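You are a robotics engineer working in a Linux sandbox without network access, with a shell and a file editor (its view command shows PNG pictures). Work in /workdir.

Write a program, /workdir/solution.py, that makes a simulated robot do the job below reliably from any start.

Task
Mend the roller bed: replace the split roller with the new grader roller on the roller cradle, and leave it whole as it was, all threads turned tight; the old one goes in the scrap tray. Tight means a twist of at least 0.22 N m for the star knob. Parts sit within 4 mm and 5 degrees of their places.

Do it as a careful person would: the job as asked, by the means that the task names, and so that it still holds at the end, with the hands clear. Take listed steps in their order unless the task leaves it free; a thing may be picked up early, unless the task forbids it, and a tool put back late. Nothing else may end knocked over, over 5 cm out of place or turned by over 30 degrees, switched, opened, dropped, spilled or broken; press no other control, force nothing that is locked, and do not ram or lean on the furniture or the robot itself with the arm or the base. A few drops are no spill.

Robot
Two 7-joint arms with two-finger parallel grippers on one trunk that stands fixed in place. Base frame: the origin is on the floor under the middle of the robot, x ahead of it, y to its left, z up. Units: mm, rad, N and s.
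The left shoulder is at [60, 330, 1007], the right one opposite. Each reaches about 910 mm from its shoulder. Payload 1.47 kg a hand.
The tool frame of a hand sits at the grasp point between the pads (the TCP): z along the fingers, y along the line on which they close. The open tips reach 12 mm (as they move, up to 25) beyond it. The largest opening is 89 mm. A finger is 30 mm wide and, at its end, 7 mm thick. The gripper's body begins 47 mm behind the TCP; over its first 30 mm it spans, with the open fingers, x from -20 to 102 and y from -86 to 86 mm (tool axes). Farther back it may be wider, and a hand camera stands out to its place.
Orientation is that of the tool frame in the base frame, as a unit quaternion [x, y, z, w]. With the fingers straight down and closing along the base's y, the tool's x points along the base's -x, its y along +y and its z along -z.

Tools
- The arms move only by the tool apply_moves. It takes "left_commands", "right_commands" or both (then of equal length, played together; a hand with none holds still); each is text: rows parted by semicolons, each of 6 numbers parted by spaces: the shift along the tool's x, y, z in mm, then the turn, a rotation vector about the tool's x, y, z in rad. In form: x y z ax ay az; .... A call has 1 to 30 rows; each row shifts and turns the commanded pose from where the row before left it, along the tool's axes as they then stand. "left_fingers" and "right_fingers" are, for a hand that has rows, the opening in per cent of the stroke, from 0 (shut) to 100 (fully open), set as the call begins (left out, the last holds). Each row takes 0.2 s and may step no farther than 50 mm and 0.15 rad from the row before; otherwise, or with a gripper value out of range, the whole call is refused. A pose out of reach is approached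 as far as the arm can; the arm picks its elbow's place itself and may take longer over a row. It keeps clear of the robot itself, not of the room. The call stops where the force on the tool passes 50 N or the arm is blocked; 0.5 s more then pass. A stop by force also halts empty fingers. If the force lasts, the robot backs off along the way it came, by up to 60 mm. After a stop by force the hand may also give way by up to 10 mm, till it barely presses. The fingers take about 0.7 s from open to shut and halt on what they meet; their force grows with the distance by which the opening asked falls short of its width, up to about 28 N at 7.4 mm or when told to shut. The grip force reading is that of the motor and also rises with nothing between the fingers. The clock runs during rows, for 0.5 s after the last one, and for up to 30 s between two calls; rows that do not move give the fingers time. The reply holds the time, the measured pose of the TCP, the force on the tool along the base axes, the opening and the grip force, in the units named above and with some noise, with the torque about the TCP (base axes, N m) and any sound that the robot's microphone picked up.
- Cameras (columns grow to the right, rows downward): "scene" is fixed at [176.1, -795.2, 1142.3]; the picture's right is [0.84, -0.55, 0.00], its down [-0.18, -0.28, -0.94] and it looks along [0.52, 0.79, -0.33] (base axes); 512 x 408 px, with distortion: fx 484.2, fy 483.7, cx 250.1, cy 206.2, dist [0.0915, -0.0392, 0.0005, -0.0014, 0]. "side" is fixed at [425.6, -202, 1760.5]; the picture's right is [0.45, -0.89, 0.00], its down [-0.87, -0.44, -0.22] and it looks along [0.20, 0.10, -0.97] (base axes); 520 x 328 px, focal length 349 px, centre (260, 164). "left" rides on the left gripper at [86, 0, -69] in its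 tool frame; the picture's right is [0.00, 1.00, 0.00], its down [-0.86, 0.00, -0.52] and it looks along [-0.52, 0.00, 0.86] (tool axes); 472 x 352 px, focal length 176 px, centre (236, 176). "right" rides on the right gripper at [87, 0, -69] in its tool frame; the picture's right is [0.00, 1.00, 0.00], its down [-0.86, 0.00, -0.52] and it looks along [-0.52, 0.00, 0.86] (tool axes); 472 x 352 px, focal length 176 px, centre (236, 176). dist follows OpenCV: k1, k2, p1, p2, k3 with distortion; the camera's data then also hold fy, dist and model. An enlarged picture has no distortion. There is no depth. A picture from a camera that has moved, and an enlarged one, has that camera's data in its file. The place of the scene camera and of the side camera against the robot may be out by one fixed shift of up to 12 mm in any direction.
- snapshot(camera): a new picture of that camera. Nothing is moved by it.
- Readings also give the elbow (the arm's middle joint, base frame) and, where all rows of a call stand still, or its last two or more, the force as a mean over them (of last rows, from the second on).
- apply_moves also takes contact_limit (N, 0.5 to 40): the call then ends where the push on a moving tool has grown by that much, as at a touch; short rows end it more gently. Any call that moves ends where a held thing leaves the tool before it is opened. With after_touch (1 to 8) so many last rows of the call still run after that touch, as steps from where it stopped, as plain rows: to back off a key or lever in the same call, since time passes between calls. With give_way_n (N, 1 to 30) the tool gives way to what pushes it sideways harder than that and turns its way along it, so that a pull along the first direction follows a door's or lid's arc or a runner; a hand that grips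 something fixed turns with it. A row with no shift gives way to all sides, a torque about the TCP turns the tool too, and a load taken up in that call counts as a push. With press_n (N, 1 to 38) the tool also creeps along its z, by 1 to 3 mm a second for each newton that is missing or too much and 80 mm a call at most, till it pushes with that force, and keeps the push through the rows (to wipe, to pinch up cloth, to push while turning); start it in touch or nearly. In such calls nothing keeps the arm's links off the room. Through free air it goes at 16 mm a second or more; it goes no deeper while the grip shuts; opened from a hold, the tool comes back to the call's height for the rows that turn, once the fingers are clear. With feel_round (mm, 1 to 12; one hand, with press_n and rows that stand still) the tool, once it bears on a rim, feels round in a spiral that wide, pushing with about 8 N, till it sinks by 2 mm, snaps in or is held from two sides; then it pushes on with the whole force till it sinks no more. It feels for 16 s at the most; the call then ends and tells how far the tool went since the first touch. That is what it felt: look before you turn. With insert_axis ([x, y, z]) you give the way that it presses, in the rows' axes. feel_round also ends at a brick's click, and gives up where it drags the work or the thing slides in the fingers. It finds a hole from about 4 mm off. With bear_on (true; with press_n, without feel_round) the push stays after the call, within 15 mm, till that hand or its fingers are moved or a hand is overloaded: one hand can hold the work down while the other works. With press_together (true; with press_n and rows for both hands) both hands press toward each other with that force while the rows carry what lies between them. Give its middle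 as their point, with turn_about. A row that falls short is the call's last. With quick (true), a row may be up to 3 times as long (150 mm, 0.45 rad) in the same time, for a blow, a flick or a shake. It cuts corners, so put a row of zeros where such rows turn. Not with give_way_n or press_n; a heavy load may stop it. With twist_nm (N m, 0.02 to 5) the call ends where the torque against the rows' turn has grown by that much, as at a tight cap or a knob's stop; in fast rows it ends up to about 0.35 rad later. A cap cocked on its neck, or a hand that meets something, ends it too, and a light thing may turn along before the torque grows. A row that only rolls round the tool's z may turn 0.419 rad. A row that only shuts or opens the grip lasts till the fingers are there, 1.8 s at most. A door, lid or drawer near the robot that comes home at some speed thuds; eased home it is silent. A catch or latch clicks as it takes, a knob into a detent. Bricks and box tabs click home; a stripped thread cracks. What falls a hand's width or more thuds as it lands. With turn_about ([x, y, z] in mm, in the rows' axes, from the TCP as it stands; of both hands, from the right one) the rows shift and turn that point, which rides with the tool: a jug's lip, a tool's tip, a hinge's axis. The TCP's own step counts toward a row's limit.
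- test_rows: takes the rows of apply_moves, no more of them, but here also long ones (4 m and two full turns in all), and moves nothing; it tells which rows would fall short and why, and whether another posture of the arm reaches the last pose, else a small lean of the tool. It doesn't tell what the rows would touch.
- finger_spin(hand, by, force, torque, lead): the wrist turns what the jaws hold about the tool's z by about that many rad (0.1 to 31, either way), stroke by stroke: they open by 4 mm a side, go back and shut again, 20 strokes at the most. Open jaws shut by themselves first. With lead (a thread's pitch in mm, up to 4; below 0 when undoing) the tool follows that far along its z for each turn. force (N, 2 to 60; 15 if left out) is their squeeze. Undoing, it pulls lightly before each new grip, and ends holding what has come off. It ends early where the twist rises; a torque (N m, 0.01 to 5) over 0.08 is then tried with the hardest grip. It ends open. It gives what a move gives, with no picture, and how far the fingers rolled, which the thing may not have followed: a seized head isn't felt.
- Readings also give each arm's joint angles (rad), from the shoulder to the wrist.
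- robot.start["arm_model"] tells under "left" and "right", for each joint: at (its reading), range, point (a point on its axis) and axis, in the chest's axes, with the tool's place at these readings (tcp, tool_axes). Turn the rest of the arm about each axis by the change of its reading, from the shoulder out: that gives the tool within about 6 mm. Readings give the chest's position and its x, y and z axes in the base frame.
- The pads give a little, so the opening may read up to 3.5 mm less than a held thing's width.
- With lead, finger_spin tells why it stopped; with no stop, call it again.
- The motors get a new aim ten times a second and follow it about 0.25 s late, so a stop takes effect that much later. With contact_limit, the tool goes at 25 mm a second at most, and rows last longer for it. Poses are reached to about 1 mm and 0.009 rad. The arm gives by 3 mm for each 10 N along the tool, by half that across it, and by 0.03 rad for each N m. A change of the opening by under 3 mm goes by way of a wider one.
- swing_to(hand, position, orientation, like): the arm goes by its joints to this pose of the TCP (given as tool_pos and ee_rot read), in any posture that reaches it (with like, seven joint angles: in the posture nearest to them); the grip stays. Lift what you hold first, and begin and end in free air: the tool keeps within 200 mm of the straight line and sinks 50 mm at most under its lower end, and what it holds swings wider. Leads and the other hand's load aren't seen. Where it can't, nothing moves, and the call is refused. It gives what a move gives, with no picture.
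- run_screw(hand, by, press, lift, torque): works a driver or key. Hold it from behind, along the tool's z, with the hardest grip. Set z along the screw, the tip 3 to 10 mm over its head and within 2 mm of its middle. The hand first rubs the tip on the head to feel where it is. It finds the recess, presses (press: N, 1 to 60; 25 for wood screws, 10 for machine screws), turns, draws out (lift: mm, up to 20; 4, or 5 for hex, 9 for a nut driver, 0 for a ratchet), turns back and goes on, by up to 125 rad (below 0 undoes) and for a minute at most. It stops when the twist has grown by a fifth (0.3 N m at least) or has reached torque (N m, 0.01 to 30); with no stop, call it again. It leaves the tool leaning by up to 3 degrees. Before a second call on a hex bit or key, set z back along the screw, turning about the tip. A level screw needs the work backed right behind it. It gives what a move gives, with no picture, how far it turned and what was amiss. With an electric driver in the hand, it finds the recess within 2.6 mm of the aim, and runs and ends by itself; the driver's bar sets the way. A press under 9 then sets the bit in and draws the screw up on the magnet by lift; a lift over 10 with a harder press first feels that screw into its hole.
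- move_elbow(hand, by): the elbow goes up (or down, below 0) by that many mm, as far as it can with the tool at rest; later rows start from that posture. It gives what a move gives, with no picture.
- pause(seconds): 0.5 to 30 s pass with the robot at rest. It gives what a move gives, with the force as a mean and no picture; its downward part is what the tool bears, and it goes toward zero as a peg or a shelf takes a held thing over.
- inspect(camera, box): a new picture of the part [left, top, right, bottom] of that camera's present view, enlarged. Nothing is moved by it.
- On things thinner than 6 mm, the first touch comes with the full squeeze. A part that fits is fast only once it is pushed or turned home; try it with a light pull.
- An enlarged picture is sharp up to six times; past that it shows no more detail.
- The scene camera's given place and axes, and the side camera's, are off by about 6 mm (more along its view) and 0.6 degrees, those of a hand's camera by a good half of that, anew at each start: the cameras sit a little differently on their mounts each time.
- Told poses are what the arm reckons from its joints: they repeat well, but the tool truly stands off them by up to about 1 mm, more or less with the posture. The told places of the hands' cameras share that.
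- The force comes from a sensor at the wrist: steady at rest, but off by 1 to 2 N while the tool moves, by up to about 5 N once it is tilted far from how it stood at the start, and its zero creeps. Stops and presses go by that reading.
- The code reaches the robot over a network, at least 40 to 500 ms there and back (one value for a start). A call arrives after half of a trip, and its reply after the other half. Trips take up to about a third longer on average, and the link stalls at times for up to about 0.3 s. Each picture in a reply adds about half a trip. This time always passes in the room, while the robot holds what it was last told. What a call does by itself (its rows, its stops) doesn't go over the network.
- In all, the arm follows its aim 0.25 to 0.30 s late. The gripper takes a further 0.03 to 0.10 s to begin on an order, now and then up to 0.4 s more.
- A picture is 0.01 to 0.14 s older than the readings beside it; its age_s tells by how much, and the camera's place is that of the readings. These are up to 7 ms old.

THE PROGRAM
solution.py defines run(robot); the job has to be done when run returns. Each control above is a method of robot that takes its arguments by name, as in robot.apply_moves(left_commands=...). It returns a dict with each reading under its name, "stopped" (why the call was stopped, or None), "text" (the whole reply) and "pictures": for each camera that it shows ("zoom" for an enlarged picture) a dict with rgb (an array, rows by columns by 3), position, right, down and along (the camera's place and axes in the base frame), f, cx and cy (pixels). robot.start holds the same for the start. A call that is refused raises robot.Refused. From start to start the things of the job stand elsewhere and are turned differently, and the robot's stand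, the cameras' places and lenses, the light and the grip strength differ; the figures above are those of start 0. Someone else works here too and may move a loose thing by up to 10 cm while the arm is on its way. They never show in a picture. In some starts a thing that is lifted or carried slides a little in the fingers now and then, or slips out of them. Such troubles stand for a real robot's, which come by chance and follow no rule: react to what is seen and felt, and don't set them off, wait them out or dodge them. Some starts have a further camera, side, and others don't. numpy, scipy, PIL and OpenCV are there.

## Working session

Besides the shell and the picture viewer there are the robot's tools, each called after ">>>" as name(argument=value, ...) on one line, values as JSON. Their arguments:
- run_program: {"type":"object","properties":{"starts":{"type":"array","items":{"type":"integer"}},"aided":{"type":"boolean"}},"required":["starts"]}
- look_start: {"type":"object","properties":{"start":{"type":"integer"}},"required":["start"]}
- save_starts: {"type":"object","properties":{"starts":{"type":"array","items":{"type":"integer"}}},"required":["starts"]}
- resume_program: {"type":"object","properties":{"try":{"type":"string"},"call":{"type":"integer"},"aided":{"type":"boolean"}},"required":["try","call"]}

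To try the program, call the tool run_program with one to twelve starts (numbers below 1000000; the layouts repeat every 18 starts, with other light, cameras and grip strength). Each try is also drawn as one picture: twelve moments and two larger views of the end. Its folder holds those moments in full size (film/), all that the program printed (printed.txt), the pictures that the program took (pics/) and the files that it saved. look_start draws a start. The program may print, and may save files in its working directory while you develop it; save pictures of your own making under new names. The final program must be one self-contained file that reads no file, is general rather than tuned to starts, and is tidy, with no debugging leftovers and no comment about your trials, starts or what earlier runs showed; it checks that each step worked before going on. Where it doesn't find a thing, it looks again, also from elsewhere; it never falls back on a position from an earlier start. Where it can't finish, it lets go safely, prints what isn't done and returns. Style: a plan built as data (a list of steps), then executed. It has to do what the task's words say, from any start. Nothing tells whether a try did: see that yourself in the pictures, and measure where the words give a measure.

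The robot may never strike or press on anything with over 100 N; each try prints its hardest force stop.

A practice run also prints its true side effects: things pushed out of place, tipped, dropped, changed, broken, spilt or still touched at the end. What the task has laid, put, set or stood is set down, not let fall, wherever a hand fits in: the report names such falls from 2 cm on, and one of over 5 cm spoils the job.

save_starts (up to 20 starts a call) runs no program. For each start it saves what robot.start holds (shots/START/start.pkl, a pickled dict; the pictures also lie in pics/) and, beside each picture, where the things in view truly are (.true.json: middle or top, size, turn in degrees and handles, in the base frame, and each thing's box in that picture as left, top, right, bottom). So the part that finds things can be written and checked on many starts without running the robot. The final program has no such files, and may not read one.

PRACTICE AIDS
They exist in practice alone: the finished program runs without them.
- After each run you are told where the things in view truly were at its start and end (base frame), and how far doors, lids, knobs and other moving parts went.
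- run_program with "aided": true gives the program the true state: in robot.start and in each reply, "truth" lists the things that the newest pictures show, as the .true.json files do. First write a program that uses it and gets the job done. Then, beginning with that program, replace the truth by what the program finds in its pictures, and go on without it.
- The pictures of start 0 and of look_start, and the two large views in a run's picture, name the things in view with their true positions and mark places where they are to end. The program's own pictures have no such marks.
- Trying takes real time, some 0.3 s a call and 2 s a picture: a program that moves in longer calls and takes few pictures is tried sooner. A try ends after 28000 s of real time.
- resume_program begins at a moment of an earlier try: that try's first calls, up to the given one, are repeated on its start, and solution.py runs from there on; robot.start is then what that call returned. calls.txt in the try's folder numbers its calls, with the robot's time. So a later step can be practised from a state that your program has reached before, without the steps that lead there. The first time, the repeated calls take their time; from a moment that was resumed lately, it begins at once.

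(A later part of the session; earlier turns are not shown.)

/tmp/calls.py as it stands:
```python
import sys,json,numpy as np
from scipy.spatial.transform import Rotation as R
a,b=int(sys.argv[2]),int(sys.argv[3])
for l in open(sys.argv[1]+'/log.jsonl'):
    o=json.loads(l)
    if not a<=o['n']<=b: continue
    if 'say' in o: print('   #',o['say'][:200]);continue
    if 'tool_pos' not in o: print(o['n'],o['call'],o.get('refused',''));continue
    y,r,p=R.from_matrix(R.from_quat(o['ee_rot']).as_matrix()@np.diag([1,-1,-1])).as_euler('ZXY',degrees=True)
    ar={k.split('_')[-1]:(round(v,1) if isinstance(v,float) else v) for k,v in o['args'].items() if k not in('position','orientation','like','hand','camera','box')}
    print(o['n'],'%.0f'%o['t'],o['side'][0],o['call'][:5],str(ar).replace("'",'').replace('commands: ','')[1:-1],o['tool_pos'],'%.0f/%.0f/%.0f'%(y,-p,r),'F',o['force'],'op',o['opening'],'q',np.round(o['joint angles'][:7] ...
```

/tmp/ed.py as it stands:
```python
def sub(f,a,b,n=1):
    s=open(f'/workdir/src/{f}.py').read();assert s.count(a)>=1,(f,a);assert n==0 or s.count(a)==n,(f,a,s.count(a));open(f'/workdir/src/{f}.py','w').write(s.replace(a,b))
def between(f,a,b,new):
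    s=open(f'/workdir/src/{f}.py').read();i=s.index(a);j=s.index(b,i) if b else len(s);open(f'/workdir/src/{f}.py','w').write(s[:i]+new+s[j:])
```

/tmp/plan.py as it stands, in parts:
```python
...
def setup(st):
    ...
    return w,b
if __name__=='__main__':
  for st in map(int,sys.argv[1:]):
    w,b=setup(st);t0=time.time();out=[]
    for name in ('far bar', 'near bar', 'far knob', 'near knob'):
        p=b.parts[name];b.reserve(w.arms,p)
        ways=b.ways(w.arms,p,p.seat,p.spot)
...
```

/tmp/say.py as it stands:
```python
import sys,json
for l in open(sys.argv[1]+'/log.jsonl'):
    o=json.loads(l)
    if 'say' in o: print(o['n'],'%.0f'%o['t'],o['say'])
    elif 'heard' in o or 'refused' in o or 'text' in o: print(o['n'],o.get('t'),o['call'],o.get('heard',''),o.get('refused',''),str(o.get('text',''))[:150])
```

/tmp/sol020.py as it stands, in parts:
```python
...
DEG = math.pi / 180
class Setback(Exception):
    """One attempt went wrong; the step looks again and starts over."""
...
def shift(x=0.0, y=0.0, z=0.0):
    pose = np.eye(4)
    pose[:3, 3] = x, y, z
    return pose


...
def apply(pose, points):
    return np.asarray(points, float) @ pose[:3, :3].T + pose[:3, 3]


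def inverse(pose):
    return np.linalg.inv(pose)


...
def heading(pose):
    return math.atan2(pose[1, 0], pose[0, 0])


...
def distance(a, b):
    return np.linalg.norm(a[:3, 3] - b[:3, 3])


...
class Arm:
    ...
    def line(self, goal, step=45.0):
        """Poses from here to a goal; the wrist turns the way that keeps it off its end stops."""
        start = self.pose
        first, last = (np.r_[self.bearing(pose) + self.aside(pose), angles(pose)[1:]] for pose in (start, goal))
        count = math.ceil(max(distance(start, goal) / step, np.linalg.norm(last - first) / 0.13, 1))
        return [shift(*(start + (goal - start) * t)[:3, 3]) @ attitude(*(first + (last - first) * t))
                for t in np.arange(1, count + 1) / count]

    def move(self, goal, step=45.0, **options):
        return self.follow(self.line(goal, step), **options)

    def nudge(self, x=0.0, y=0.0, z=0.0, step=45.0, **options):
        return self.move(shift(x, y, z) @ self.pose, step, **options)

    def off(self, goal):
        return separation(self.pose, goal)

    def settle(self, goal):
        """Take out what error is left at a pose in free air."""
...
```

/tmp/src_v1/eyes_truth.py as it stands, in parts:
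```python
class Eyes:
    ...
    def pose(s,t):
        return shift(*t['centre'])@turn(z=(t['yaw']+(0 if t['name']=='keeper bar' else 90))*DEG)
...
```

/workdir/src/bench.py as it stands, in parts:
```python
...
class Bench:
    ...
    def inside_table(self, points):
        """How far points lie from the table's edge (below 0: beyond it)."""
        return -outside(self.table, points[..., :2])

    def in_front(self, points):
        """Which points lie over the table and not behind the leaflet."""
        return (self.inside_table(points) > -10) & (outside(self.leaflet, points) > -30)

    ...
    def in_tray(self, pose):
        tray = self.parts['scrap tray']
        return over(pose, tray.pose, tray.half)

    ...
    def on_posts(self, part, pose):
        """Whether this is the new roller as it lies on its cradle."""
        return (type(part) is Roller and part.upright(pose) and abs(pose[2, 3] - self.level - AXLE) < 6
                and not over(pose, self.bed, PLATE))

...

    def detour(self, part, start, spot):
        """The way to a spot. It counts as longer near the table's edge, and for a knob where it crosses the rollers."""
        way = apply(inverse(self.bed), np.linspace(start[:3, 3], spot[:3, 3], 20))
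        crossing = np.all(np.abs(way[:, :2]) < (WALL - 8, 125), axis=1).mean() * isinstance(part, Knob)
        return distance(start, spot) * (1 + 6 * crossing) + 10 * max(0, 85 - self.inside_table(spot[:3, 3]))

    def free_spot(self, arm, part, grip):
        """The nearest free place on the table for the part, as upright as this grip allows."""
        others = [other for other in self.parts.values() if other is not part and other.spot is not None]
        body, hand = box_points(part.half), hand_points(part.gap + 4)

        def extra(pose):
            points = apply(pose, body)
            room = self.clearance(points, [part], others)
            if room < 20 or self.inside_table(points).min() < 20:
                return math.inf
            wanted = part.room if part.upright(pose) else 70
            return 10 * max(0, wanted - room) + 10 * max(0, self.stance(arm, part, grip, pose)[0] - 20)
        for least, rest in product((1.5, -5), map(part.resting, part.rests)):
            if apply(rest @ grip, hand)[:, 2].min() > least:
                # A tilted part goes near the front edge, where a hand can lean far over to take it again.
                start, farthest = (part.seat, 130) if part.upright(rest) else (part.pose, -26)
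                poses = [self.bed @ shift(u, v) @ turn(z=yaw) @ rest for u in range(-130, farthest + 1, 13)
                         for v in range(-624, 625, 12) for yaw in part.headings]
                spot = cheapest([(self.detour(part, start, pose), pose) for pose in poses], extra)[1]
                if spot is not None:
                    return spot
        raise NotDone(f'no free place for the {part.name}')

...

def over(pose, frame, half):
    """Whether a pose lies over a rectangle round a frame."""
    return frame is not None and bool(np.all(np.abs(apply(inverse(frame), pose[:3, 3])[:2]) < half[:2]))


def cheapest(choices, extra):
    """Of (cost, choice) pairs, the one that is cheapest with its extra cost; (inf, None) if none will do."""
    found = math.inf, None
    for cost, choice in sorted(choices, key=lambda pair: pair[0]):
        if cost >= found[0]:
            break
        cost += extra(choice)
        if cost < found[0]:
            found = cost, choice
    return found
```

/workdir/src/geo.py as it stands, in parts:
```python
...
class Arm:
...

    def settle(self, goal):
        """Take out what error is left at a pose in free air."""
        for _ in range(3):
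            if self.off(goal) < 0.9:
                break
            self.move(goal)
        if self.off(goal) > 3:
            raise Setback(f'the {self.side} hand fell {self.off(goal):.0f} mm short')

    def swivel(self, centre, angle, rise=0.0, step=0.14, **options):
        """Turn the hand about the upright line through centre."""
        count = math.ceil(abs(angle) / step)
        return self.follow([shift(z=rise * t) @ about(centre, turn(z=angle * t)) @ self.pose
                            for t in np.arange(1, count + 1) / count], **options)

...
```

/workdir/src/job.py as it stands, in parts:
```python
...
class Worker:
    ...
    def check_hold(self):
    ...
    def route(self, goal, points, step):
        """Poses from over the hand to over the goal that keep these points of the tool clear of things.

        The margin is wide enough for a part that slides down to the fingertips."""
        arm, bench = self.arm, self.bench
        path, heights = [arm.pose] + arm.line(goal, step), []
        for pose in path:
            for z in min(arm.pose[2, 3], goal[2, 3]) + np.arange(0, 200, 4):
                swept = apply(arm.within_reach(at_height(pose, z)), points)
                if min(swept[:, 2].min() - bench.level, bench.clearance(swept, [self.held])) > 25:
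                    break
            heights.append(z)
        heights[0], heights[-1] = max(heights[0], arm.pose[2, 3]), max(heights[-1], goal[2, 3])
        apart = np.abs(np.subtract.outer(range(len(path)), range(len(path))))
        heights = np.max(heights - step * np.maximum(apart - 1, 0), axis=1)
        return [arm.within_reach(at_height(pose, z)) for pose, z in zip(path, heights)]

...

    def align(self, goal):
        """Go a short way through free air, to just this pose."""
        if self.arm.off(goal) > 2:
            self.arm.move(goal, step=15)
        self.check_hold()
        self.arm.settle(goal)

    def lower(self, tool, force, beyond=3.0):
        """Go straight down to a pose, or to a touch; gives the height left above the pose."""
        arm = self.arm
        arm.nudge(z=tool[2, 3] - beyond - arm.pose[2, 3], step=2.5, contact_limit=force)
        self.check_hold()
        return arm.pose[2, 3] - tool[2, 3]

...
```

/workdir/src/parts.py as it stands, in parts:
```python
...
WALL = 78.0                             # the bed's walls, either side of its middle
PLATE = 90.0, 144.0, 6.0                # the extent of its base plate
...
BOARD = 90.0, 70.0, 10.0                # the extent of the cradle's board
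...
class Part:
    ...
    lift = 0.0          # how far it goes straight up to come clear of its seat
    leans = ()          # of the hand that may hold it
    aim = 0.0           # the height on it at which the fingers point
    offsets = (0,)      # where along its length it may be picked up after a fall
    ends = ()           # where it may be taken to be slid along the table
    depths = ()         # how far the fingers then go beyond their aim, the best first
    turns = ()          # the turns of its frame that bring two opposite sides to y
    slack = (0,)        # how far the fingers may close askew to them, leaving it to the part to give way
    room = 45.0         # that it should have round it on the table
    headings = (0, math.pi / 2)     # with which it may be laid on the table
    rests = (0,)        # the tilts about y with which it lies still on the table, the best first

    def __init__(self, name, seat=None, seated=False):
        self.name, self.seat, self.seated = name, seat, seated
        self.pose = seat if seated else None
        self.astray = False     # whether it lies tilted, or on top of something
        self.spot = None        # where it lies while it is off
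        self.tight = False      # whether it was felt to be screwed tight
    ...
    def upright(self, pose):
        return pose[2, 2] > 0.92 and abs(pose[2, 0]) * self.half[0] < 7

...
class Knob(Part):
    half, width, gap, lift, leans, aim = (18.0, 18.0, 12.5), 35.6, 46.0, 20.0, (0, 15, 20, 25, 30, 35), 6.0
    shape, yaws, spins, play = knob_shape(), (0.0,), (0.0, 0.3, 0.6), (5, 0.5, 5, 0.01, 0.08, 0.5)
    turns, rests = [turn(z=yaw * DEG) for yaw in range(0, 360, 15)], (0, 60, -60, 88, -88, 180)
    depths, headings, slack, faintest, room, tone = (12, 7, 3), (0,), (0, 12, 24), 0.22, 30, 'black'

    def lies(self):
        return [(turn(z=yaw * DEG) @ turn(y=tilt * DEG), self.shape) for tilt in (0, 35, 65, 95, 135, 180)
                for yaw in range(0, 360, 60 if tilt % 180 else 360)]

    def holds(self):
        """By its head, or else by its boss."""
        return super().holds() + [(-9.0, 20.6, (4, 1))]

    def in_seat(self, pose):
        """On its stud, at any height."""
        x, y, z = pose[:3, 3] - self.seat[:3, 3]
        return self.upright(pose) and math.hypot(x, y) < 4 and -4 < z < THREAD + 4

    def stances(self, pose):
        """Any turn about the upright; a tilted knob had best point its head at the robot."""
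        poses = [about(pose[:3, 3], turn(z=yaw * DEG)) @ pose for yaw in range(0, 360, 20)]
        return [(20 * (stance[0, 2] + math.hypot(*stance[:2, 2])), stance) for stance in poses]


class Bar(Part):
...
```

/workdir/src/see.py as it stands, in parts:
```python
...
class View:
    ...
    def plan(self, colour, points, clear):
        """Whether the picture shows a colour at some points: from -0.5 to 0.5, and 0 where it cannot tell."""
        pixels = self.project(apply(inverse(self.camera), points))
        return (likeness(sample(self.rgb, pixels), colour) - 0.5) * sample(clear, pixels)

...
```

View /workdir/runs/021_start17/film.png

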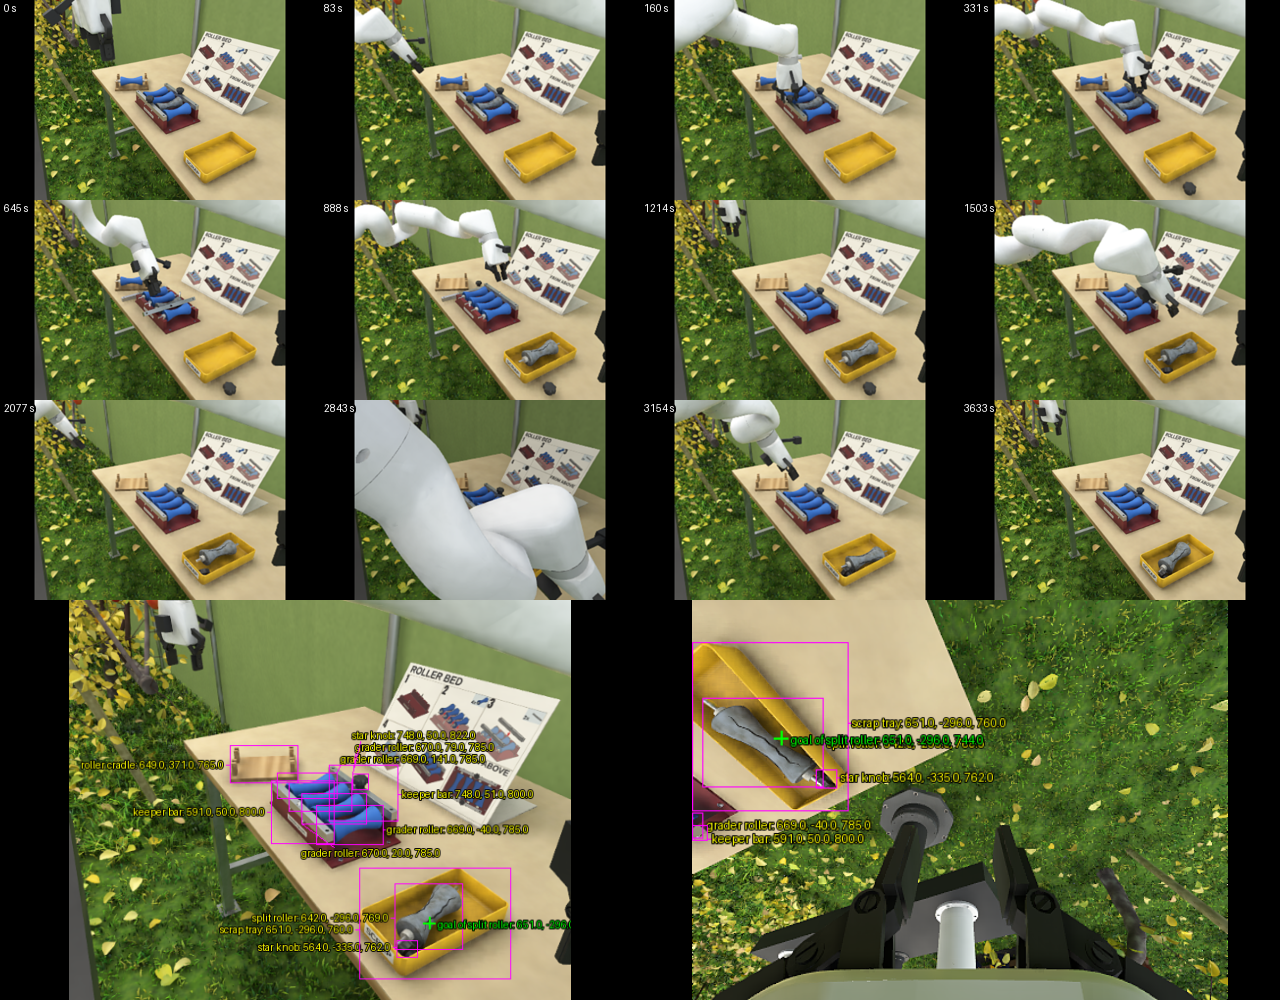

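```bash
cd /workdir; python3 /tmp/calls.py runs/021_start17 1776 1786 | cut -c1-260; python3 /tmp/plan.py 0 1 2 3 4 5 6 7 8 9 10 11 12 13 14 15 16 17
```

```text
1776 snapshot 
   # find near knob 1 0.15 [501.29, 465.78, 821.73] [0.35, -0.62, -0.7] 63.39
   # rescue right [85.8, -25.0, -15.55] grip [-0.0, 60.57, 0.0] [-8.96, 0.0, 23.69] False False 4 -3
1777 3438 l swing  [520.2, 559.5, 1009.5] 26/-0/-0 F [-2.3, 1.0, 0.4] op 88.4 q [-0.2, 0.1, -0.3, 1.8, 0.0, 1.3, -0.0]   
1778 3443 r apply fingers: 44.6, 17 [572.1, -307.2, 841.1] 86/-25/-15 F [0.0, 0.0, 0.9] op 40.4 q [0.2, 0.3, 0.0, 2.1, -0.8, 0.8, -0.7]   
1779 3444 r apply 2 [572.2, -305.4, 825.4] 86/-25/-16 F [-0.1, 0.3, 1.0] op 40.4 q [0.2, 0.3, 0.0, 2.2, -0.8, 0.7, -0.6]   
1780 3445 r apply 3 [568.8, -305.0, 812.6] 86/-25/-17 F [-3.4, -1.5, 18.6] op 41.2 q [0.2, 0.3, -0.0, 2.2, -0.8, 0.7, -0.6]   
1781 3446 r apply 2 [570.1, -304.7, 812.1] 86/-25/-17 F [-5.2, -2.5, 35.5] op 42.8 q [0.2, 0.3, -0.0, 2.2, -0.9, 0.7, -0.5]   
1782 3448 r apply 2 [569.9, -304.5, 811.6] 86/-25/-17 F [-4.3, -3.4, 49.5] op 44.4 q [0.2, 0.3, -0.0, 2.2, -0.9, 0.7, -0.5]   
1783 3449 r apply 2 [571.5, -305.1, 811.1] 86/-25/-18 F [0.7, -0.2, 1.9] op 46.4 q [0.2, 0.3, -0.0, 2.2, -0.9, 0.7, -0.5] stopped in row 2 (right hand): the force on the tool passed its limit   
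   # SETBACK the right hand fell 11 mm short
1784 3450 r apply 3 [570.9, -305.0, 842.6] 86/-25/-17 F [-0.1, 0.3, 0.7] op 44.4 q [0.2, 0.3, 0.0, 2.2, -0.8, 0.7, -0.6]   
1785 3455 r apply fingers: 100.0, 15 [494.4, -327.7, 949.4] -0/30/0 F [-0.1, 0.3, 0.9] op 88.8 q [-0.1, -0.4, 0.1, 2.7, 0.1, 0.3, -0.1]   
1786 pause 
0 13s b175 fb r l30 r-0 s15 (0,-204,0) | nb l l-0 r-0 s65 (-13,192,0) | fn r l20 h60 (130,-156,0) | nn l l-0 h140 (-78,252,0) | S r-0 | N l10
1 11s b251 fb l l35 r0 s20 (26,-204,0) | nb l l-0 r-0 s118 (-78,312,90) | fn l l25 h65 (78,372,0) | nn r l-0 h140 (-65,-444,0) | S r-0 | N l-0
2 10s b191 fb l l30 r0 s15 (13,-204,0) | nb l l-0 r-0 s118 (-13,372,0) | fn l l25 h65 (78,432,0) | nn l l-0 h140 (-65,432,0) | S r-0 | N l-0
3 10s b175 fb l l30 r0 s15 (0,-204,0) | nb l l-0 r-0 s118 (-65,324,90) | fn l l20 h60 (130,156,0) | nn r l-0 h140 (-65,-444,0) | S r-0 | N l-0
4 11s b190 fb l l30 r0 s15 (13,-204,0) | nb r l-0 r-0 s65 (-13,-456,0) | fn l l20 h60 (130,156,0) | nn l l-0 h140 (-65,204,0) | S r-0 | N l-0
5 13s b175 fb r l30 r-0 s15 (0,-204,0) | nb l l-0 r-0 s65 (-13,180,0) | fn r l20 h60 (130,-156,0) | nn l l-0 h140 (-78,240,0) | S r-0 | N l10
6 11s b215 fb l l35 r0 s20 (26,-204,0) | nb l l-0 r-0 s118 (-65,324,90) | fn l l20 h60 (130,156,0) | nn r l-0 h140 (-65,-444,0) | S r-0 | N l10
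7 9s b300 fb l l35 r5 s3 (52,-204,0) | nb l l-0 r-0 s110 (-13,192,0) | fn l l25 h55 (104,252,0) | nn l l-0 h140 (-65,444,0) | S r30 | N l-0
8 12s b260 fb l l35 r0 s28 (65,-204,0) | nb l l-0 r-0 s139 (-13,384,0) | fn l l15 h65 (130,120,0) | nn l l-0 h140 (-78,312,0) | S r10 | N l-0
9 12s b245 fb l l35 r0 s20 (26,-204,0) | nb l l-0 r-0 s118 (0,180,0) | fn l l20 h60 (130,240,0) | nn l l-0 h140 (-65,444,0) | S r-0 | N l-0
10 9s b195 fb l l-0 r-0 s8 (-13,-204,0) | nb l l-0 r-0 s157 (0,180,0) | fn l l15 h80 (130,12,0) | nn l l-0 h140 (-65,240,0) | S r15 | N l-0
11 11s b175 fb l l30 r0 s25 (0,-204,0) | nb l l-0 r-0 s139 (-65,324,90) | fn l l20 h70 (130,144,0) | nn r l-0 h140 (-65,-444,0) | S r10 | N l-0
12 10s b300 fb l l35 r0 s20 (26,-204,0) | nb l l-0 r-0 s118 (-13,420,0) | fn l l20 h60 (130,156,0) | nn l l-0 h140 (-78,192,0) | S r-0 | N l-0
13 10s b235 fb l l30 r0 s25 (52,-204,0) | nb l l-0 r-0 s139 (-65,312,90) | fn l l15 h65 (117,192,0) | nn r l-0 h140 (-65,-444,0) | S r10 | N l10
14 11s b230 fb r l40 r0 s13 (52,-204,0) | nb l l-0 r-0 s93 (-13,384,0) | fn r l20 h45 (130,-156,0) | nn l l-0 h140 (-65,444,0) | S r-0 | N l-0
15 11s b250 fb r l40 r0 s13 (65,-204,0) | nb r l-0 r-0 s93 (-13,-456,0) | fn r l20 h45 (130,-156,0) | nn l l-0 h140 (-65,432,0) | S r-0 | N l-0
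16 9s b175 fb l l30 r0 s25 (0,-204,0) | nb l l-0 r-0 s139 (-13,204,0) | fn l l20 h70 (130,144,0) | nn r l-0 h140 (-65,-444,0) | S r10 | N l-0
17 11s b249 fb l l35 r0 s20 (26,-204,0) | nb l l-0 r-0 s118 (-13,180,0) | fn l l25 h65 (104,240,0) | nn r l-0 h140 (-65,-444,0) | S r-0 | N l-0
```

```bash
cd /workdir; python3 - <<'EOF'
import sys
sys.argv=['x']
exec(open('/tmp/plan.py').read().split("if __name__")[0])
for st in range(18):
    w,b=setup(st)
    print(st,'y0',b.bed[1,3],'cradle',np.round(apply(inverse(b.bed),b.cradle[:3,3]))[:2],round(heading(b.cradle)/DEG),'roller',np.round(apply(inverse(b.bed),b.parts['new roller'].pose[:3,3]))[:2],'back',round(b.back))
EOF
python3 /tmp/say.py runs/021_start7 | cut -c1-170 | grep -E "DROP|STEP|SETBACK|rescue" | tail -22
```

```text
0 y0 -50.0 cradle [ 66. 311.] 0 roller [ 66. 270.] back 175
1 y0 50.0 cradle [ 73. 245.] 12 roller [ 82. 205.] back 251
2 y0 50.0 cradle [ 34. 246.] 2 roller [ 35. 205.] back 191
3 y0 50.0 cradle [107. 286.] -19 roller [ 94. 247.] back 175
4 y0 50.0 cradle [ 51. 308.] -27 roller [ 32. 271.] back 190
5 y0 -50.0 cradle [ 19. 324.] -35 roller [ -5. 290.] back 175
6 y0 50.0 cradle [119. 302.] -25 roller [102. 265.] back 215
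7 y0 150.0 cradle [-35. 320.] -1 roller [-36. 279.] back 300
8 y0 100.0 cradle [ 55. 249.] -7 roller [ 50. 208.] back 260
9 y0 50.0 cradle [ -5. 304.] -15 roller [-16. 264.] back 245
10 y0 150.0 cradle [ 85. 325.] -37 roller [ 60. 292.] back 195
11 y0 100.0 cradle [100. 296.] -8 roller [ 94. 255.] back 175
12 y0 50.0 cradle [ 50. 268.] 18 roller [ 63. 229.] back 300
13 y0 100.0 cradle [ 93. 315.] 18 roller [106. 276.] back 235
14 y0 0.0 cradle [-38. 245.] 6 roller [-34. 204.] back 230
15 y0 0.0 cradle [-23. 307.] 37 roller [  2. 274.] back 250
16 y0 100.0 cradle [-15. 337.] 5 roller [-11. 296.] back 175
17 y0 50.0 cradle [-21. 321.] -25 roller [-38. 284.] back 249
0 0 STEP find the bed, the new roller and the scrap tray
57 119 STEP unscrew the near star knob
111 254 STEP unscrew the far star knob
201 432 DROP far knob [90.5, 126.41, 112.12]
205 438 SETBACK the far knob slipped out of the fingers
221 458 rescue left [20.74, 60.0, 0.19] grip [0.0, -120.9, 0.0] [19.31, 0.0, -20.55] False False 9 1
225 472 SETBACK the fingers did not get round the far knob
241 492 rescue left [-0.43, 67.0, -0.5] grip [0.0, -113.63, 0.0] [20.61, 0.0, -18.02] False False 9 1
245 507 SETBACK the fingers did not get round the far knob
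262 528 rescue left [16.41, 60.0, -0.68] grip [0.0, -120.65, 0.0] [19.36, 0.0, -20.47] False False 9 1
266 544 SETBACK the fingers did not get round the far knob
282 564 rescue left [8.98, 60.0, -0.05] grip [0.0, -120.06, 0.0] [19.47, 0.0, -20.27] False False 9 1
287 580 SETBACK the fingers did not get round the far knob
```

```bash
cd /workdir; cp -r src /tmp/src_021; cat lab.py | head -20; cat > /tmp/e1.py <<'EOF'
exec(open('/tmp/ed.py').read())
between('bench','    def detour(self','    def free_spot','''    def detour(self, part, start, spot):
        """The way to a spot. It counts as longer near the table's edge, and for a knob over the rollers or the tray."""
        way, tray = np.linspace(start[:3, 3], spot[:3, 3], 20), self.parts['scrap tray']
        traps = over(way, self.bed, (WALL - 8, 125)) | over(way, tray.pose, np.add(tray.half, 20))
        crossing = traps.mean() * isinstance(part, Knob)
        return distance(start, spot) * (1 + 6 * crossing) + 10 * max(0, 85 - self.inside_table(spot[:3, 3]))

''')
between('bench','def over(pose','def cheapest','''def over(points, frame, half):
    """Which points lie over a rectangle round a frame."""
    return np.all(np.abs(apply(inverse(frame), points)[..., :2]) < half[:2], axis=-1)


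''')
sub('bench','return over(pose, tray.pose, tray.half)','return tray.pose is not None and bool(over(pose[:3, 3], tray.pose, tray.half))')
sub('bench','not over(pose, self.bed, PLATE)','not over(pose[:3, 3], self.bed, PLATE)')
EOF
python3 /tmp/e1.py; sed -i "s/for name in ('far bar', 'near bar', 'far knob', 'near knob'):\n        p=b.parts\[name\];b.reserve/X/" /tmp/plan.py
python3 - <<'EOF'
s=open('/tmp/plan.py').read()
s=s.replace("""    for name in ('far bar', 'near bar', 'far knob', 'near knob'):
        p=b.parts[name];b.reserve""","""    for name in ORDER:
        p=b.parts[name];b.reserve""").replace("if __name__=='__main__':","ORDER=[{'fb':'far bar','nb':'near bar','fk':'far knob','nk':'near knob'}[k] for k in os.environ.get('ORDER','fb,nb,fk,nk').split(',')]\nBar.room=float(os.environ.get('BR',Bar.room));Knob.room=float(os.environ.get('KR',Knob.room))\nif __name__=='__main__':")
open('/tmp/plan.py','w').write(s)
EOF
(python3 /tmp/plan.py 0 1 2 3 4 5 6 7 8 9 10 11 12 13 14 15 16 17 > /tmp/pA.txt &  ORDER=nk,fk,fb,nb BR=32 python3 /tmp/plan.py 0 1 2 3 4 5 6 7 8 9 10 11 12 13 14 15 16 17 > /tmp/pB.txt; wait); cat /tmp/pA.txt; echo; cat /tmp/pB.txt
```

```text
import sys,time,types
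sys.path.insert(0,'/workdir')
from data import *
np.set_printoptions(suppress=True,precision=2,linewidth=170)
for f in ('geo','parts','see','eyes','bench','job'): exec(compile(open(f'/workdir/src/{f}.py').read(),f,'exec'))
RUNS=sorted(glob.glob('/workdir/runs/01[34]*'))
def fake(s): return types.SimpleNamespace(side=s['side'],pose=s['tool'],opening=s['opening'])
def gain_of(rgb):
    rgb=rgb.reshape(-1,3).astype(float);r,g,b=rgb.T+6
    ok=(abs((r-b)/(r+b)-.17)<.11)&(abs((r-g)/(r+g)-.055)<.055)&(g>120)
    return TABLE_COLOUR/np.median(rgb[ok],0)
def bed_truth(S):
    T=S[0]['truth']+S[1]['truth'];K=np.array([t['centre'] for t in T if t['name']=='star knob']);return shift((K[:,0].min()+K[:,0].max())/2,K[0,1],740)
def draw(v,E,k=3,box=None,res=None):
    im=cv2.resize(np.clip(v.rgb,0,255).astype(np.uint8)[...,::-1],None,fx=k,fy=k,interpolation=cv2.INTER_CUBIC)
    for e,p in zip(E,v.project(E[:,:3])):
        cv2.circle(im,tuple(np.round((p+.5)*k-.5).astype(int).tolist()),1,(0,255,0) if e[7]>.15 else (0,0,255),-1)
        if e[7]>.15: cv2.line(im,tuple(np.round((p+.5)*k-.5).astype(int).tolist()),tuple(np.round((e[5:7]+.5)*k-.5).astype(int).tolist()),(0,255,255),1)
    if box: im=im[box[1]*k:box[3]*k,box[0]*k:box[2]*k]
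    return im
0 12s b175 fb r l30 r-0 s15 (0,-204,0) | nb l l-0 r-0 s65 (-13,192,0) | fn r l20 h60 (130,-156,0) | nn l l-0 h140 (-78,252,0) | S r-0 | N l10
1 14s b251 fb l l35 r0 s20 (26,-204,0) | nb l l-0 r-0 s118 (-78,312,90) | fn l l25 h65 (78,372,0) | nn l l-0 h140 (-65,492,0) | S r-0 | N l-0
2 14s b191 fb l l30 r0 s15 (13,-204,0) | nb l l-0 r-0 s118 (-13,372,0) | fn l l25 h65 (78,432,0) | nn l l-0 h140 (-65,432,0) | S r-0 | N l-0
3 13s b175 fb l l30 r0 s15 (0,-204,0) | nb l l-0 r-0 s118 (-65,324,90) | fn l l20 h60 (130,156,0) | nn l l-0 h140 (-65,504,0) | S r-0 | N l-0
4 14s b190 fb l l30 r0 s15 (13,-204,0) | nb r l-0 r-0 s65 (-13,-456,0) | fn l l20 h60 (130,156,0) | nn l l-0 h140 (-65,204,0) | S r-0 | N l-0
5 14s b175 fb r l30 r-0 s15 (0,-204,0) | nb l l-0 r-0 s65 (-13,180,0) | fn r l20 h60 (130,-156,0) | nn l l-0 h140 (-78,240,0) | S r-0 | N l10
6 13s b215 fb l l35 r0 s20 (26,-204,0) | nb l l-0 r-0 s118 (-65,324,90) | fn l l20 h60 (130,156,0) | nn l l-0 h140 (-65,504,0) | S r-0 | N l10
7 9s b300 fb l l35 r5 s3 (52,-204,0) | nb l l-0 r-0 s110 (-13,192,0) | fn l l25 h55 (104,252,0) | nn l l-0 h140 (-65,444,0) | S r30 | N l-0
8 12s b260 fb l l35 r0 s28 (65,-204,0) | nb l l-0 r-0 s139 (-13,384,0) | fn l l15 h65 (130,120,0) | nn l l-0 h140 (-78,312,0) | S r10 | N l-0
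9 14s b245 fb l l35 r0 s20 (26,-204,0) | nb l l-0 r-0 s118 (0,180,0) | fn l l20 h60 (130,240,0) | nn l l-0 h140 (-65,444,0) | S r-0 | N l-0
10 11s b195 fb l l-0 r-0 s8 (-13,-204,0) | nb l l-0 r-0 s157 (0,180,0) | fn l l15 h80 (130,12,0) | nn l l-0 h140 (-65,240,0) | S r15 | N l-0
11 12s b175 fb l l30 r0 s25 (0,-204,0) | nb l l-0 r-0 s139 (-65,324,90) | fn l l20 h70 (130,144,0) | nn l l-0 h140 (-65,504,0) | S r10 | N l-0
12 12s b300 fb l l35 r0 s20 (26,-204,0) | nb l l-0 r-0 s118 (-13,420,0) | fn l l20 h60 (130,156,0) | nn l l-0 h140 (-78,192,0) | S r-0 | N l-0
13 10s b235 fb l l30 r0 s25 (52,-204,0) | nb l l-0 r-0 s139 (-65,312,90) | fn l l15 h65 (117,192,0) | nn l l-0 h140 (-65,492,0) | S r10 | N l10
14 11s b230 fb r l40 r0 s13 (52,-204,0) | nb l l-0 r-0 s93 (-13,384,0) | fn r l20 h45 (130,-156,0) | nn l l-0 h140 (-65,444,0) | S r-0 | N l-0
15 10s b250 fb r l40 r0 s13 (65,-204,0) | nb r l-0 r-0 s93 (-13,-456,0) | fn r l20 h45 (130,-156,0) | nn l l-0 h140 (-65,432,0) | S r-0 | N l-0
16 9s b175 fb l l30 r0 s25 (0,-204,0) | nb l l-0 r-0 s139 (-13,204,0) | fn l l20 h70 (130,144,0) | nn l l-0 h140 (-65,456,0) | S r10 | N l-0
17 10s b249 fb l l35 r0 s20 (26,-204,0) | nb l l-0 r-0 s118 (-13,180,0) | fn l l25 h65 (104,240,0) | nn l l-0 h140 (-65,480,0) | S r-0 | N l-0

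0 11s b175 nn r l-0 h140 (-65,-204,0) | fn r l25 h65 (78,-192,0) | fb r l30 r-0 s15 (13,192,0) | nb r l-0 r-0 s118 (-13,-252,0) | S r-0 | N l10
1 9s b251 nn l l-0 h140 (-65,204,0) | fn l l25 h65 (78,372,0) | fb l l35 r0 s20 (39,-192,0) | nb r l-0 r-0 s65 (-13,-240,0) | S r-0 | N l-0
2 15s b191 nn r l-0 h140 (-65,-204,0) | fn l l25 h65 (78,372,0) | fb l l30 r0 s15 (78,432,0) | nb r l-0 r-0 s65 (-13,-252,0) | S r-0 | N l-0
3 9s b175 nn l l-0 h140 (-65,204,0) | fn l l20 h60 (130,156,0) | fb l l30 r0 s15 (13,-192,0) | nb r l-0 r-0 s65 (-13,-240,0) | S r-0 | N l-0
4 10s b190 nn l l-0 h140 (-65,204,0) | fn l l20 h60 (130,156,0) | fb l l30 r0 s15 (26,-192,0) | nb r l-0 r-0 s65 (-13,-240,0) | S r-0 | N l-0
5 14s b175 nn l l-0 h140 (-65,204,0) | fn r l25 h65 (78,-192,0) | fb r l30 r-0 s15 (26,-240,0) | nb r l-0 r-0 s118 (-13,-444,0) | S r-0 | N l10
6 10s b215 nn l l-0 h140 (-65,204,0) | fn l l20 h60 (130,156,0) | fb l l35 r0 s20 (39,-192,0) | nb r l-0 r-0 s65 (-13,-240,0) | S r-0 | N l10
7 10s b300 nn l l-0 h140 (-65,-204,0) | fn l l25 h55 (78,192,0) | fb l l30 r5 s2 (78,432,0) | nb l l-0 r-0 s110 (-13,480,0) | S r30 | N l-0
8 13s b260 nn l l-0 h140 (-65,-204,0) | fn l l20 h70 (130,360,0) | fb l l30 r0 s25 (-78,300,90) | nb r l-0 r-0 s35 (-13,-252,0) | S r10 | N l-0
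9 14s b245 nn r l-0 h140 (-65,-204,0) | fn l l25 h65 (117,192,0) | fb l l30 r0 s15 (117,420,0) | nb r l-0 r-0 s65 (-13,-252,0) | S r-0 | N l-0
10 9s b195 nn l l-0 h140 (-65,-204,0) | fn l l15 h80 (130,12,0) | fb l l-0 r-0 s8 (26,180,0) | nb l l-0 r-0 s157 (-65,348,90) | S r15 | N l-0
11 13s b175 nn l l-0 h140 (-65,-204,0) | fn l l20 h70 (130,144,0) | fb l l30 r0 s25 (0,192,0) | nb r l-0 r-0 s35 (-13,-252,0) | S r10 | N l-0
12 11s b300 nn r l-0 h140 (-65,-204,0) | fn l l20 h60 (130,156,0) | fb l l30 r0 s15 (78,408,0) | nb r l-0 r-0 s65 (-13,-252,0) | S r-0 | N l-0
13 12s b235 nn l l-0 h140 (-65,-204,0) | fn l l15 h65 (117,192,0) | fb l l30 r0 s25 (-65,300,90) | nb r l-0 r-0 s35 (-13,-252,0) | S r10 | N l10
14 13s b230 nn r l-0 h140 (-65,-204,0) | fn r l25 h55 (78,-192,0) | fb l l40 r0 s13 (65,372,0) | nb r l-0 r-0 s93 (-13,-252,0) | S r-0 | N l-0
15 13s b250 nn r l-0 h140 (-65,-204,0) | fn l l25 h55 (78,192,0) | fb r l40 r0 s13 (78,-456,0) | nb r l-0 r-0 s93 (-13,-252,0) | S r-0 | N l-0
16 12s b175 nn l l-0 h140 (-65,-204,0) | fn l l25 h75 (78,192,0) | fb l l30 r0 s25 (78,456,0) | nb r l-0 r-0 s35 (-13,-252,0) | S r10 | N l-0
17 11s b249 nn r l-0 h140 (-65,-204,0) | fn l l25 h65 (78,192,0) | fb l l30 r0 s15 (130,432,0) | nb r l-0 r-0 s65 (-13,-252,0) | S r-0 | N l-0
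```

```bash
cd /workdir; cat > /tmp/e2.py <<'EOF'
exec(open('/tmp/ed.py').read())
between('bench','    def detour(self','    def free_spot','''    def detour(self, part, start, spot):
        """The way to a spot; it counts as longer near the table's edge and wherever a fall would be hard to mend."""
        way, tray = np.linspace(start[:3, 3], spot[:3, 3], 20), self.parts['scrap tray']
        risk = 2 * over(way, self.cradle, np.add(BOARD, part.half[0] / 2))
        if isinstance(part, Knob):
            risk += 6 * (over(way, self.bed, (WALL - 8, 125)) | over(way, tray.pose, np.add(tray.half, 20)))
        return distance(start, spot) * (1 + risk.mean()) + 10 * max(0, 85 - self.inside_table(spot[:3, 3]))

''')
EOF
python3 /tmp/e2.py
L="0 1 2 3 4 5 6 7 8 9 10 11 12 13 14 15 16 17"
(ORDER=fb,nk,nb,fk BR=32 python3 /tmp/plan.py $L > /tmp/pA.txt &  ORDER=fb,nb,nk,fk BR=32 python3 /tmp/plan.py $L > /tmp/pB.txt; wait); cat /tmp/pA.txt; echo; cat /tmp/pB.txt
```

```text
0 11s b175 fb r l30 r-0 s15 (13,-192,0) | nn l l-0 h140 (-65,204,0) | nb r l-0 r-0 s118 (-13,-240,0) | fn r l20 h60 (130,-144,0) | S r-0 | N l10
1 9s b251 fb l l35 r0 s20 (39,-192,0) | nn l l-0 h140 (-65,204,0) | nb r l-0 r-0 s65 (-13,-240,0) | fn l l15 h50 (130,132,0) | S r-0 | N l-0
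2 10s b191 fb l l30 r0 s15 (26,-192,0) | nn r l-0 h140 (-65,-240,0) | nb r l-0 r-0 s65 (-13,-444,0) | fn l l15 h50 (130,132,0) | S r-0 | N l-0
3 8s b175 fb l l30 r0 s15 (13,-192,0) | nn l l-0 h140 (-65,204,0) | nb r l-0 r-0 s65 (-13,-240,0) | fn l l20 h60 (130,156,0) | S r-0 | N l-0
4 8s b190 fb l l30 r0 s15 (26,-192,0) | nn l l-0 h140 (-65,204,0) | nb r l-0 r-0 s65 (-13,-240,0) | fn l l20 h60 (130,156,0) | S r-0 | N l-0
5 9s b175 fb r l30 r-0 s15 (13,-192,0) | nn l l-0 h140 (-65,204,0) | nb r l-0 r-0 s118 (-13,-240,0) | fn r l20 h60 (130,-144,0) | S r-0 | N l10
6 6s b215 fb l l35 r0 s20 (39,-192,0) | nn l l-0 h140 (-65,204,0) | nb r l-0 r-0 s65 (-13,-240,0) | fn l l20 h60 (130,156,0) | S r-0 | N l10
7 7s b300 fb l l30 r5 s2 (52,-192,0) | nn l l-0 h140 (-65,204,0) | nb r l30 r-0 s36 (-13,-240,0) | fn l l25 h55 (78,192,0) | S r30 | N l-0
8 8s b260 fb l l35 r0 s28 (78,-192,0) | nn r l-0 h140 (-78,-240,0) | nb r l-0 r-0 s35 (-13,-444,0) | fn l l15 h65 (130,120,0) | S r10 | N l-0
9 8s b245 fb l l35 r0 s20 (39,-192,0) | nn l l-0 h140 (-78,192,0) | nb r l-0 r-0 s65 (-13,-240,0) | fn l l25 h65 (117,192,0) | S r-0 | N l-0
10 6s b195 fb l l-0 r-0 s8 (-13,-192,0) | nn l l-0 h140 (-65,204,0) | nb l l-0 r-0 s157 (-78,408,90) | fn l l15 h80 (130,12,0) | S r15 | N l-0
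11 7s b175 fb l l30 r0 s25 (13,-192,0) | nn l l-0 h140 (-65,204,0) | nb r l-0 r-0 s35 (-13,-240,0) | fn l l20 h70 (130,144,0) | S r10 | N l-0
12 7s b300 fb l l35 r0 s20 (39,-192,0) | nn l l-0 h140 (-78,192,0) | nb r l-0 r-0 s65 (-13,-240,0) | fn l l20 h60 (130,156,0) | S r-0 | N l-0
13 7s b235 fb l l30 r0 s25 (65,-192,0) | nn l l-0 h140 (-65,204,0) | nb r l-0 r-0 s35 (-13,-240,0) | fn l l15 h65 (117,192,0) | S r10 | N l10
14 8s b230 fb r l40 r0 s13 (65,-192,0) | nn r l-0 h140 (-65,-240,0) | nb r l-0 r-0 s93 (-13,-444,0) | fn r l25 h55 (130,-144,0) | S r-0 | N l-0
15 8s b250 fb r l40 r0 s13 (78,-192,0) | nn r l-0 h140 (-78,-240,0) | nb r l-0 r-0 s93 (91,-240,0) | fn r l25 h55 (130,-144,0) | S r-0 | N l-0
16 10s b175 fb l l30 r0 s25 (13,-192,0) | nn l l-0 h140 (-65,204,0) | nb r l-0 r-0 s35 (-13,-240,0) | fn l l25 h75 (78,192,0) | S r10 | N l-0
17 10s b249 fb l l35 r0 s20 (39,-192,0) | nn l l-0 h140 (-65,204,0) | nb r l-0 r-0 s65 (-13,-240,0) | fn l l25 h65 (78,192,0) | S r-0 | N l-0

0 9s b175 fb r l30 r-0 s15 (13,-192,0) | nb l l-0 r-0 s65 (-13,192,0) | nn r l-0 h140 (-65,-240,0) | fn r l20 h60 (130,-144,0) | S r-0 | N l10
1 10s b251 fb l l35 r0 s20 (39,-192,0) | nb r l-0 r-0 s65 (-13,-240,0) | nn l l-0 h140 (-65,204,0) | fn l l15 h50 (130,132,0) | S r-0 | N l-0
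2 11s b191 fb l l30 r0 s15 (26,-192,0) | nb r l-0 r-0 s65 (-13,-240,0) | nn l l-0 h140 (-65,384,0) | fn l l15 h50 (130,132,0) | S r-0 | N l-0
3 8s b175 fb l l30 r0 s15 (13,-192,0) | nb l l-0 r-0 s118 (-13,180,0) | nn l l-0 h140 (-65,240,0) | fn l l20 h60 (130,132,0) | S r-0 | N l-0
4 9s b190 fb l l30 r0 s15 (26,-192,0) | nb r l-0 r-0 s65 (-13,-240,0) | nn l l-0 h140 (-65,204,0) | fn l l20 h60 (130,156,0) | S r-0 | N l-0
5 8s b175 fb r l30 r-0 s15 (13,-192,0) | nb l l-0 r-0 s65 (-13,180,0) | nn r l-0 h140 (-65,-240,0) | fn r l20 h60 (130,-144,0) | S r-0 | N l10
6 6s b215 fb l l35 r0 s20 (39,-192,0) | nb l l-0 r-0 s118 (-13,180,0) | nn l l-0 h140 (-65,240,0) | fn l l15 h50 (130,132,0) | S r-0 | N l10
7 5s b300 fb l l30 r5 s2 (52,-192,0) | nb l l-0 r-0 s110 (-13,192,0) | nn l l15 h140 (-78,-240,0) | fn l l25 h55 (104,252,0) | S r30 | N l-0
8 7s b260 fb l l35 r0 s28 (78,-192,0) | nb r l-0 r-0 s35 (-13,-240,0) | nn l l-0 h140 (-78,312,0) | fn l l15 h65 (130,120,0) | S r10 | N l-0
9 7s b245 fb l l35 r0 s20 (39,-192,0) | nb r l-0 r-0 s65 (-13,-240,0) | nn l l-0 h140 (-78,192,0) | fn l l25 h65 (117,192,0) | S r-0 | N l-0
10 4s b195 fb l l-0 r-0 s8 (-13,-192,0) | nb l l-0 r-0 s157 (0,180,0) | nn l l-0 h140 (-65,240,0) | fn l l15 h80 (130,12,0) | S r15 | N l-0
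11 6s b175 fb l l30 r0 s25 (13,-192,0) | nb l l-0 r-0 s139 (-13,180,0) | nn l l-0 h140 (-65,240,0) | fn l l20 h70 (130,132,0) | S r10 | N l-0
12 9s b300 fb l l35 r0 s20 (39,-192,0) | nb r l-0 r-0 s65 (-13,-240,0) | nn l l-0 h140 (-78,192,0) | fn l l20 h60 (130,156,0) | S r-0 | N l-0
13 6s b235 fb l l30 r0 s25 (65,-192,0) | nb r l-0 r-0 s35 (-13,-240,0) | nn l l-0 h140 (-65,204,0) | fn l l15 h65 (117,192,0) | S r10 | N l10
14 8s b230 fb r l40 r0 s13 (65,-192,0) | nb r l-0 r-0 s93 (-13,-240,0) | nn r l-0 h140 (-104,-192,0) | fn r l25 h55 (130,-144,0) | S r-0 | N l-0
15 8s b250 fb r l40 r0 s13 (78,-192,0) | nb r l-0 r-0 s93 (-13,-240,0) | nn r l-0 h140 (-91,-192,0) | fn r l25 h55 (130,-144,0) | S r-0 | N l-0
16 6s b175 fb l l30 r0 s25 (13,-192,0) | nb l l-0 r-0 s139 (-13,192,0) | nn r l-0 h140 (-65,-240,0) | fn l l20 h70 (130,144,0) | S r10 | N l-0
17 7s b249 fb l l35 r0 s20 (39,-192,0) | nb l l-0 r-0 s118 (-13,180,0) | nn r l-0 h140 (-65,-240,0) | fn l l25 h65 (104,240,0) | S r-0 | N l-0
```

```bash
cd /workdir; cat > /tmp/e3.py <<'EOF'
exec(open('/tmp/ed.py').read())
sub('job',"for name in ('far bar', 'near bar', 'far knob', 'near knob'):","for name in ('far bar', 'near knob', 'near bar', 'far knob'):")
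sub('parts',"    room = 45.0         # that it should have round it on the table\n","")
sub('parts',"depths, headings, slack, faintest, room, tone = (12, 7, 3), (0,), (0, 12, 24), 0.22, 30, 'black'","depths, headings, slack, faintest, tone = (12, 7, 3), (0,), (0, 12, 24), 0.22, 'black'")
sub('bench',"wanted = part.room if part.upright(pose) else 70","wanted = 31 if part.upright(pose) else 70")
sub('bench','''    def in_front(self, points):''','''    def inward(self, point, margin, most):
        """A shift, of a length at the most, that takes a point towards a margin from the table's edge."""
        x, y, offset = max(self.table.equations, key=lambda edge: edge @ (*point[:2], 1))
        return shift(*np.multiply((-x, -y), np.clip(x * point[0] + y * point[1] + offset + margin, 0, most)))

    def in_front(self, points):''')
sub('job','''        path, heights = [arm.pose] + arm.line(goal, step), []
''','''        path, heights = [arm.pose] + arm.line(goal, step), []
        if self.held is not None:
            path = [bench.inward((pose @ inverse(self.grip))[:3, 3], self.held.half[0] + 40,
                                 min(distance(pose, path[0]), distance(pose, goal))) @ pose for pose in path]
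''')
sub('job','''        The margin is wide enough for a part that slides down to the fingertips."""''','''        A held part keeps away from the table's edge, and has room to slide down to the fingertips."""''')
between('geo','    def settle(self','    def swivel','''    def settle(self, goal):
        """Go a short way to just this pose, feeling for anything that is in the way."""
        for _ in range(4):
            if self.off(goal) < 0.9:
                break
            if self.move(goal, step=5, contact_limit=10):
                break
        return self.off(goal) < 3

''')
between('job','    def align(self','    def lower','''    def align(self, goal):
        """Go a short way through free air, to just this pose."""
        arrived = self.arm.settle(goal)
        self.check_hold()
        if not arrived:
            self.arm.nudge(z=10, contact_limit=15)
            raise Setback(f'the {self.arm.side} hand did not get where it should')

''')
EOF
python3 /tmp/e3.py; grep -n "settle\|\.room" src/*.py; sed -i "s/^Bar.room=.*$//; s/'fb,nb,fk,nk'/'fb,nk,nb,fk'/" /tmp/plan.py; python3 /tmp/plan.py 0 1 2 8 10 15 16; python3 /tmp/say.py runs/021_start3 | cut -c1-170 | grep -B6 -A12 "in the way" | head -50
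```

```text
src/geo.py:143:        """Run the tool through poses and let it settle; gives why it was stopped, or None."""
src/geo.py:172:    def settle(self, goal):
src/job.py:83:        arrived = self.arm.settle(goal)
0 10s b175 fb r l30 r-0 s15 (13,-192,0) | nn l l-0 h140 (-65,204,0) | nb r l-0 r-0 s118 (-13,-240,0) | fn r l20 h60 (130,-144,0) | S r-0 | N l10
1 9s b251 fb l l35 r0 s20 (39,-192,0) | nn l l-0 h140 (-65,204,0) | nb r l-0 r-0 s65 (-13,-240,0) | fn l l15 h50 (130,132,0) | S r-0 | N l-0
2 10s b191 fb l l30 r0 s15 (26,-192,0) | nn r l-0 h140 (-65,-240,0) | nb r l-0 r-0 s65 (-13,-444,0) | fn l l15 h50 (130,132,0) | S r-0 | N l-0
8 10s b260 fb l l35 r0 s28 (78,-192,0) | nn r l-0 h140 (-78,-240,0) | nb r l-0 r-0 s35 (-13,-444,0) | fn l l15 h65 (130,120,0) | S r10 | N l-0
10 8s b195 fb l l-0 r-0 s8 (-13,-192,0) | nn l l-0 h140 (-65,204,0) | nb l l-0 r-0 s157 (-78,408,90) | fn l l15 h80 (130,12,0) | S r15 | N l-0
15 10s b250 fb r l40 r0 s13 (78,-192,0) | nn r l-0 h140 (-78,-240,0) | nb r l-0 r-0 s93 (91,-240,0) | fn r l25 h55 (130,-144,0) | S r-0 | N l-0
16 10s b175 fb l l30 r0 s25 (13,-192,0) | nn l l-0 h140 (-65,204,0) | nb r l-0 r-0 s35 (-13,-240,0) | fn l l20 h70 (117,192,0) | S r10 | N l-0
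492 968 find far knob 1 0.72 [677.44, 360.44, 750.22] [0.01, -0.0, 1.0] 55.05
512 994 confirm near knob 0.62 [604.81, 253.53, 752.3] 41.86
512 994 find far knob 3 0.59 [675.43, 361.75, 760.21] [0.44, -0.24, -0.87] 55.53
512 994 rescue left [-47.67, -15.0, 10.49] grip [-0.0, 136.77, 0.0] [-14.04, 0.0, -8.94] False False 9 1
523 1020 in hand far knob 0.61 [2.33, 0.0, 2.12] 4.51
527 1024 in hand far knob 0.63 [-0.22, 0.0, 0.07] -0.66
529 1028 SETBACK something is in the way of the far knob
534 1034 in hand far knob 0.62 [0.05, 0.0, 0.09] -0.66
545 1050 find far knob 1 0.7 [608.31, 406.71, 756.33] [1.0, 0.01, -0.06] -100.41
559 1067 confirm near knob 0.77 [604.54, 253.75, 752.09] 91.65
559 1067 find far knob 3 0.73 [607.99, 407.99, 758.1] [1.0, 0.07, 0.02] 91.9
559 1067 rescue left [4.11, -15.0, 1.93] grip [-0.0, 73.65, 0.0] [-16.57, 0.0, 22.33] False False 9 1
573 1097 in hand far knob 0.68 [-1.31, 0.0, -1.8] -0.33
576 1103 SETBACK something is in the way of the far knob
582 1111 in hand far knob 0.71 [-0.03, 0.0, 0.0] 0.27
590 1123 find far knob 1 0.75 [803.73, 591.2, 750.96] [0.0, -0.0, 1.0] -2.01
604 1141 find far knob 3 0.85 [803.74, 590.65, 752.34] [-0.01, 0.0, 1.0] -3.34
607 1150 confirm far knob 0.78 [803.69, 590.57, 752.94] -3.53
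619 1174 in hand far knob 0.66 [-1.47, 0.0, -0.33] 1.92
619 1174 register 0.87 [-0.37, 0.5, -0.09] [0.47, -0.31, 0.0]
623 1181 on stud -1.28 [1.1, -0.1, 0.4]
625 1187 pull 0.0 [4.9, -1.5, -6.1]
630 1196 stroke 6.6 False [-3.4, 1.9, 2.0] [0.1, 0.09, 0.06]
633 1204 stroke 6.15 False [-3.4, 1.8, 2.4] [0.17, 0.17, 0.05]
637 1211 stroke 5.69 False [-1.8, 1.2, 1.2] [0.09, 0.13, 0.04]
640 1218 stroke 5.24 False [-2.3, 1.4, 2.4] [0.16, 0.23, 0.01]
```

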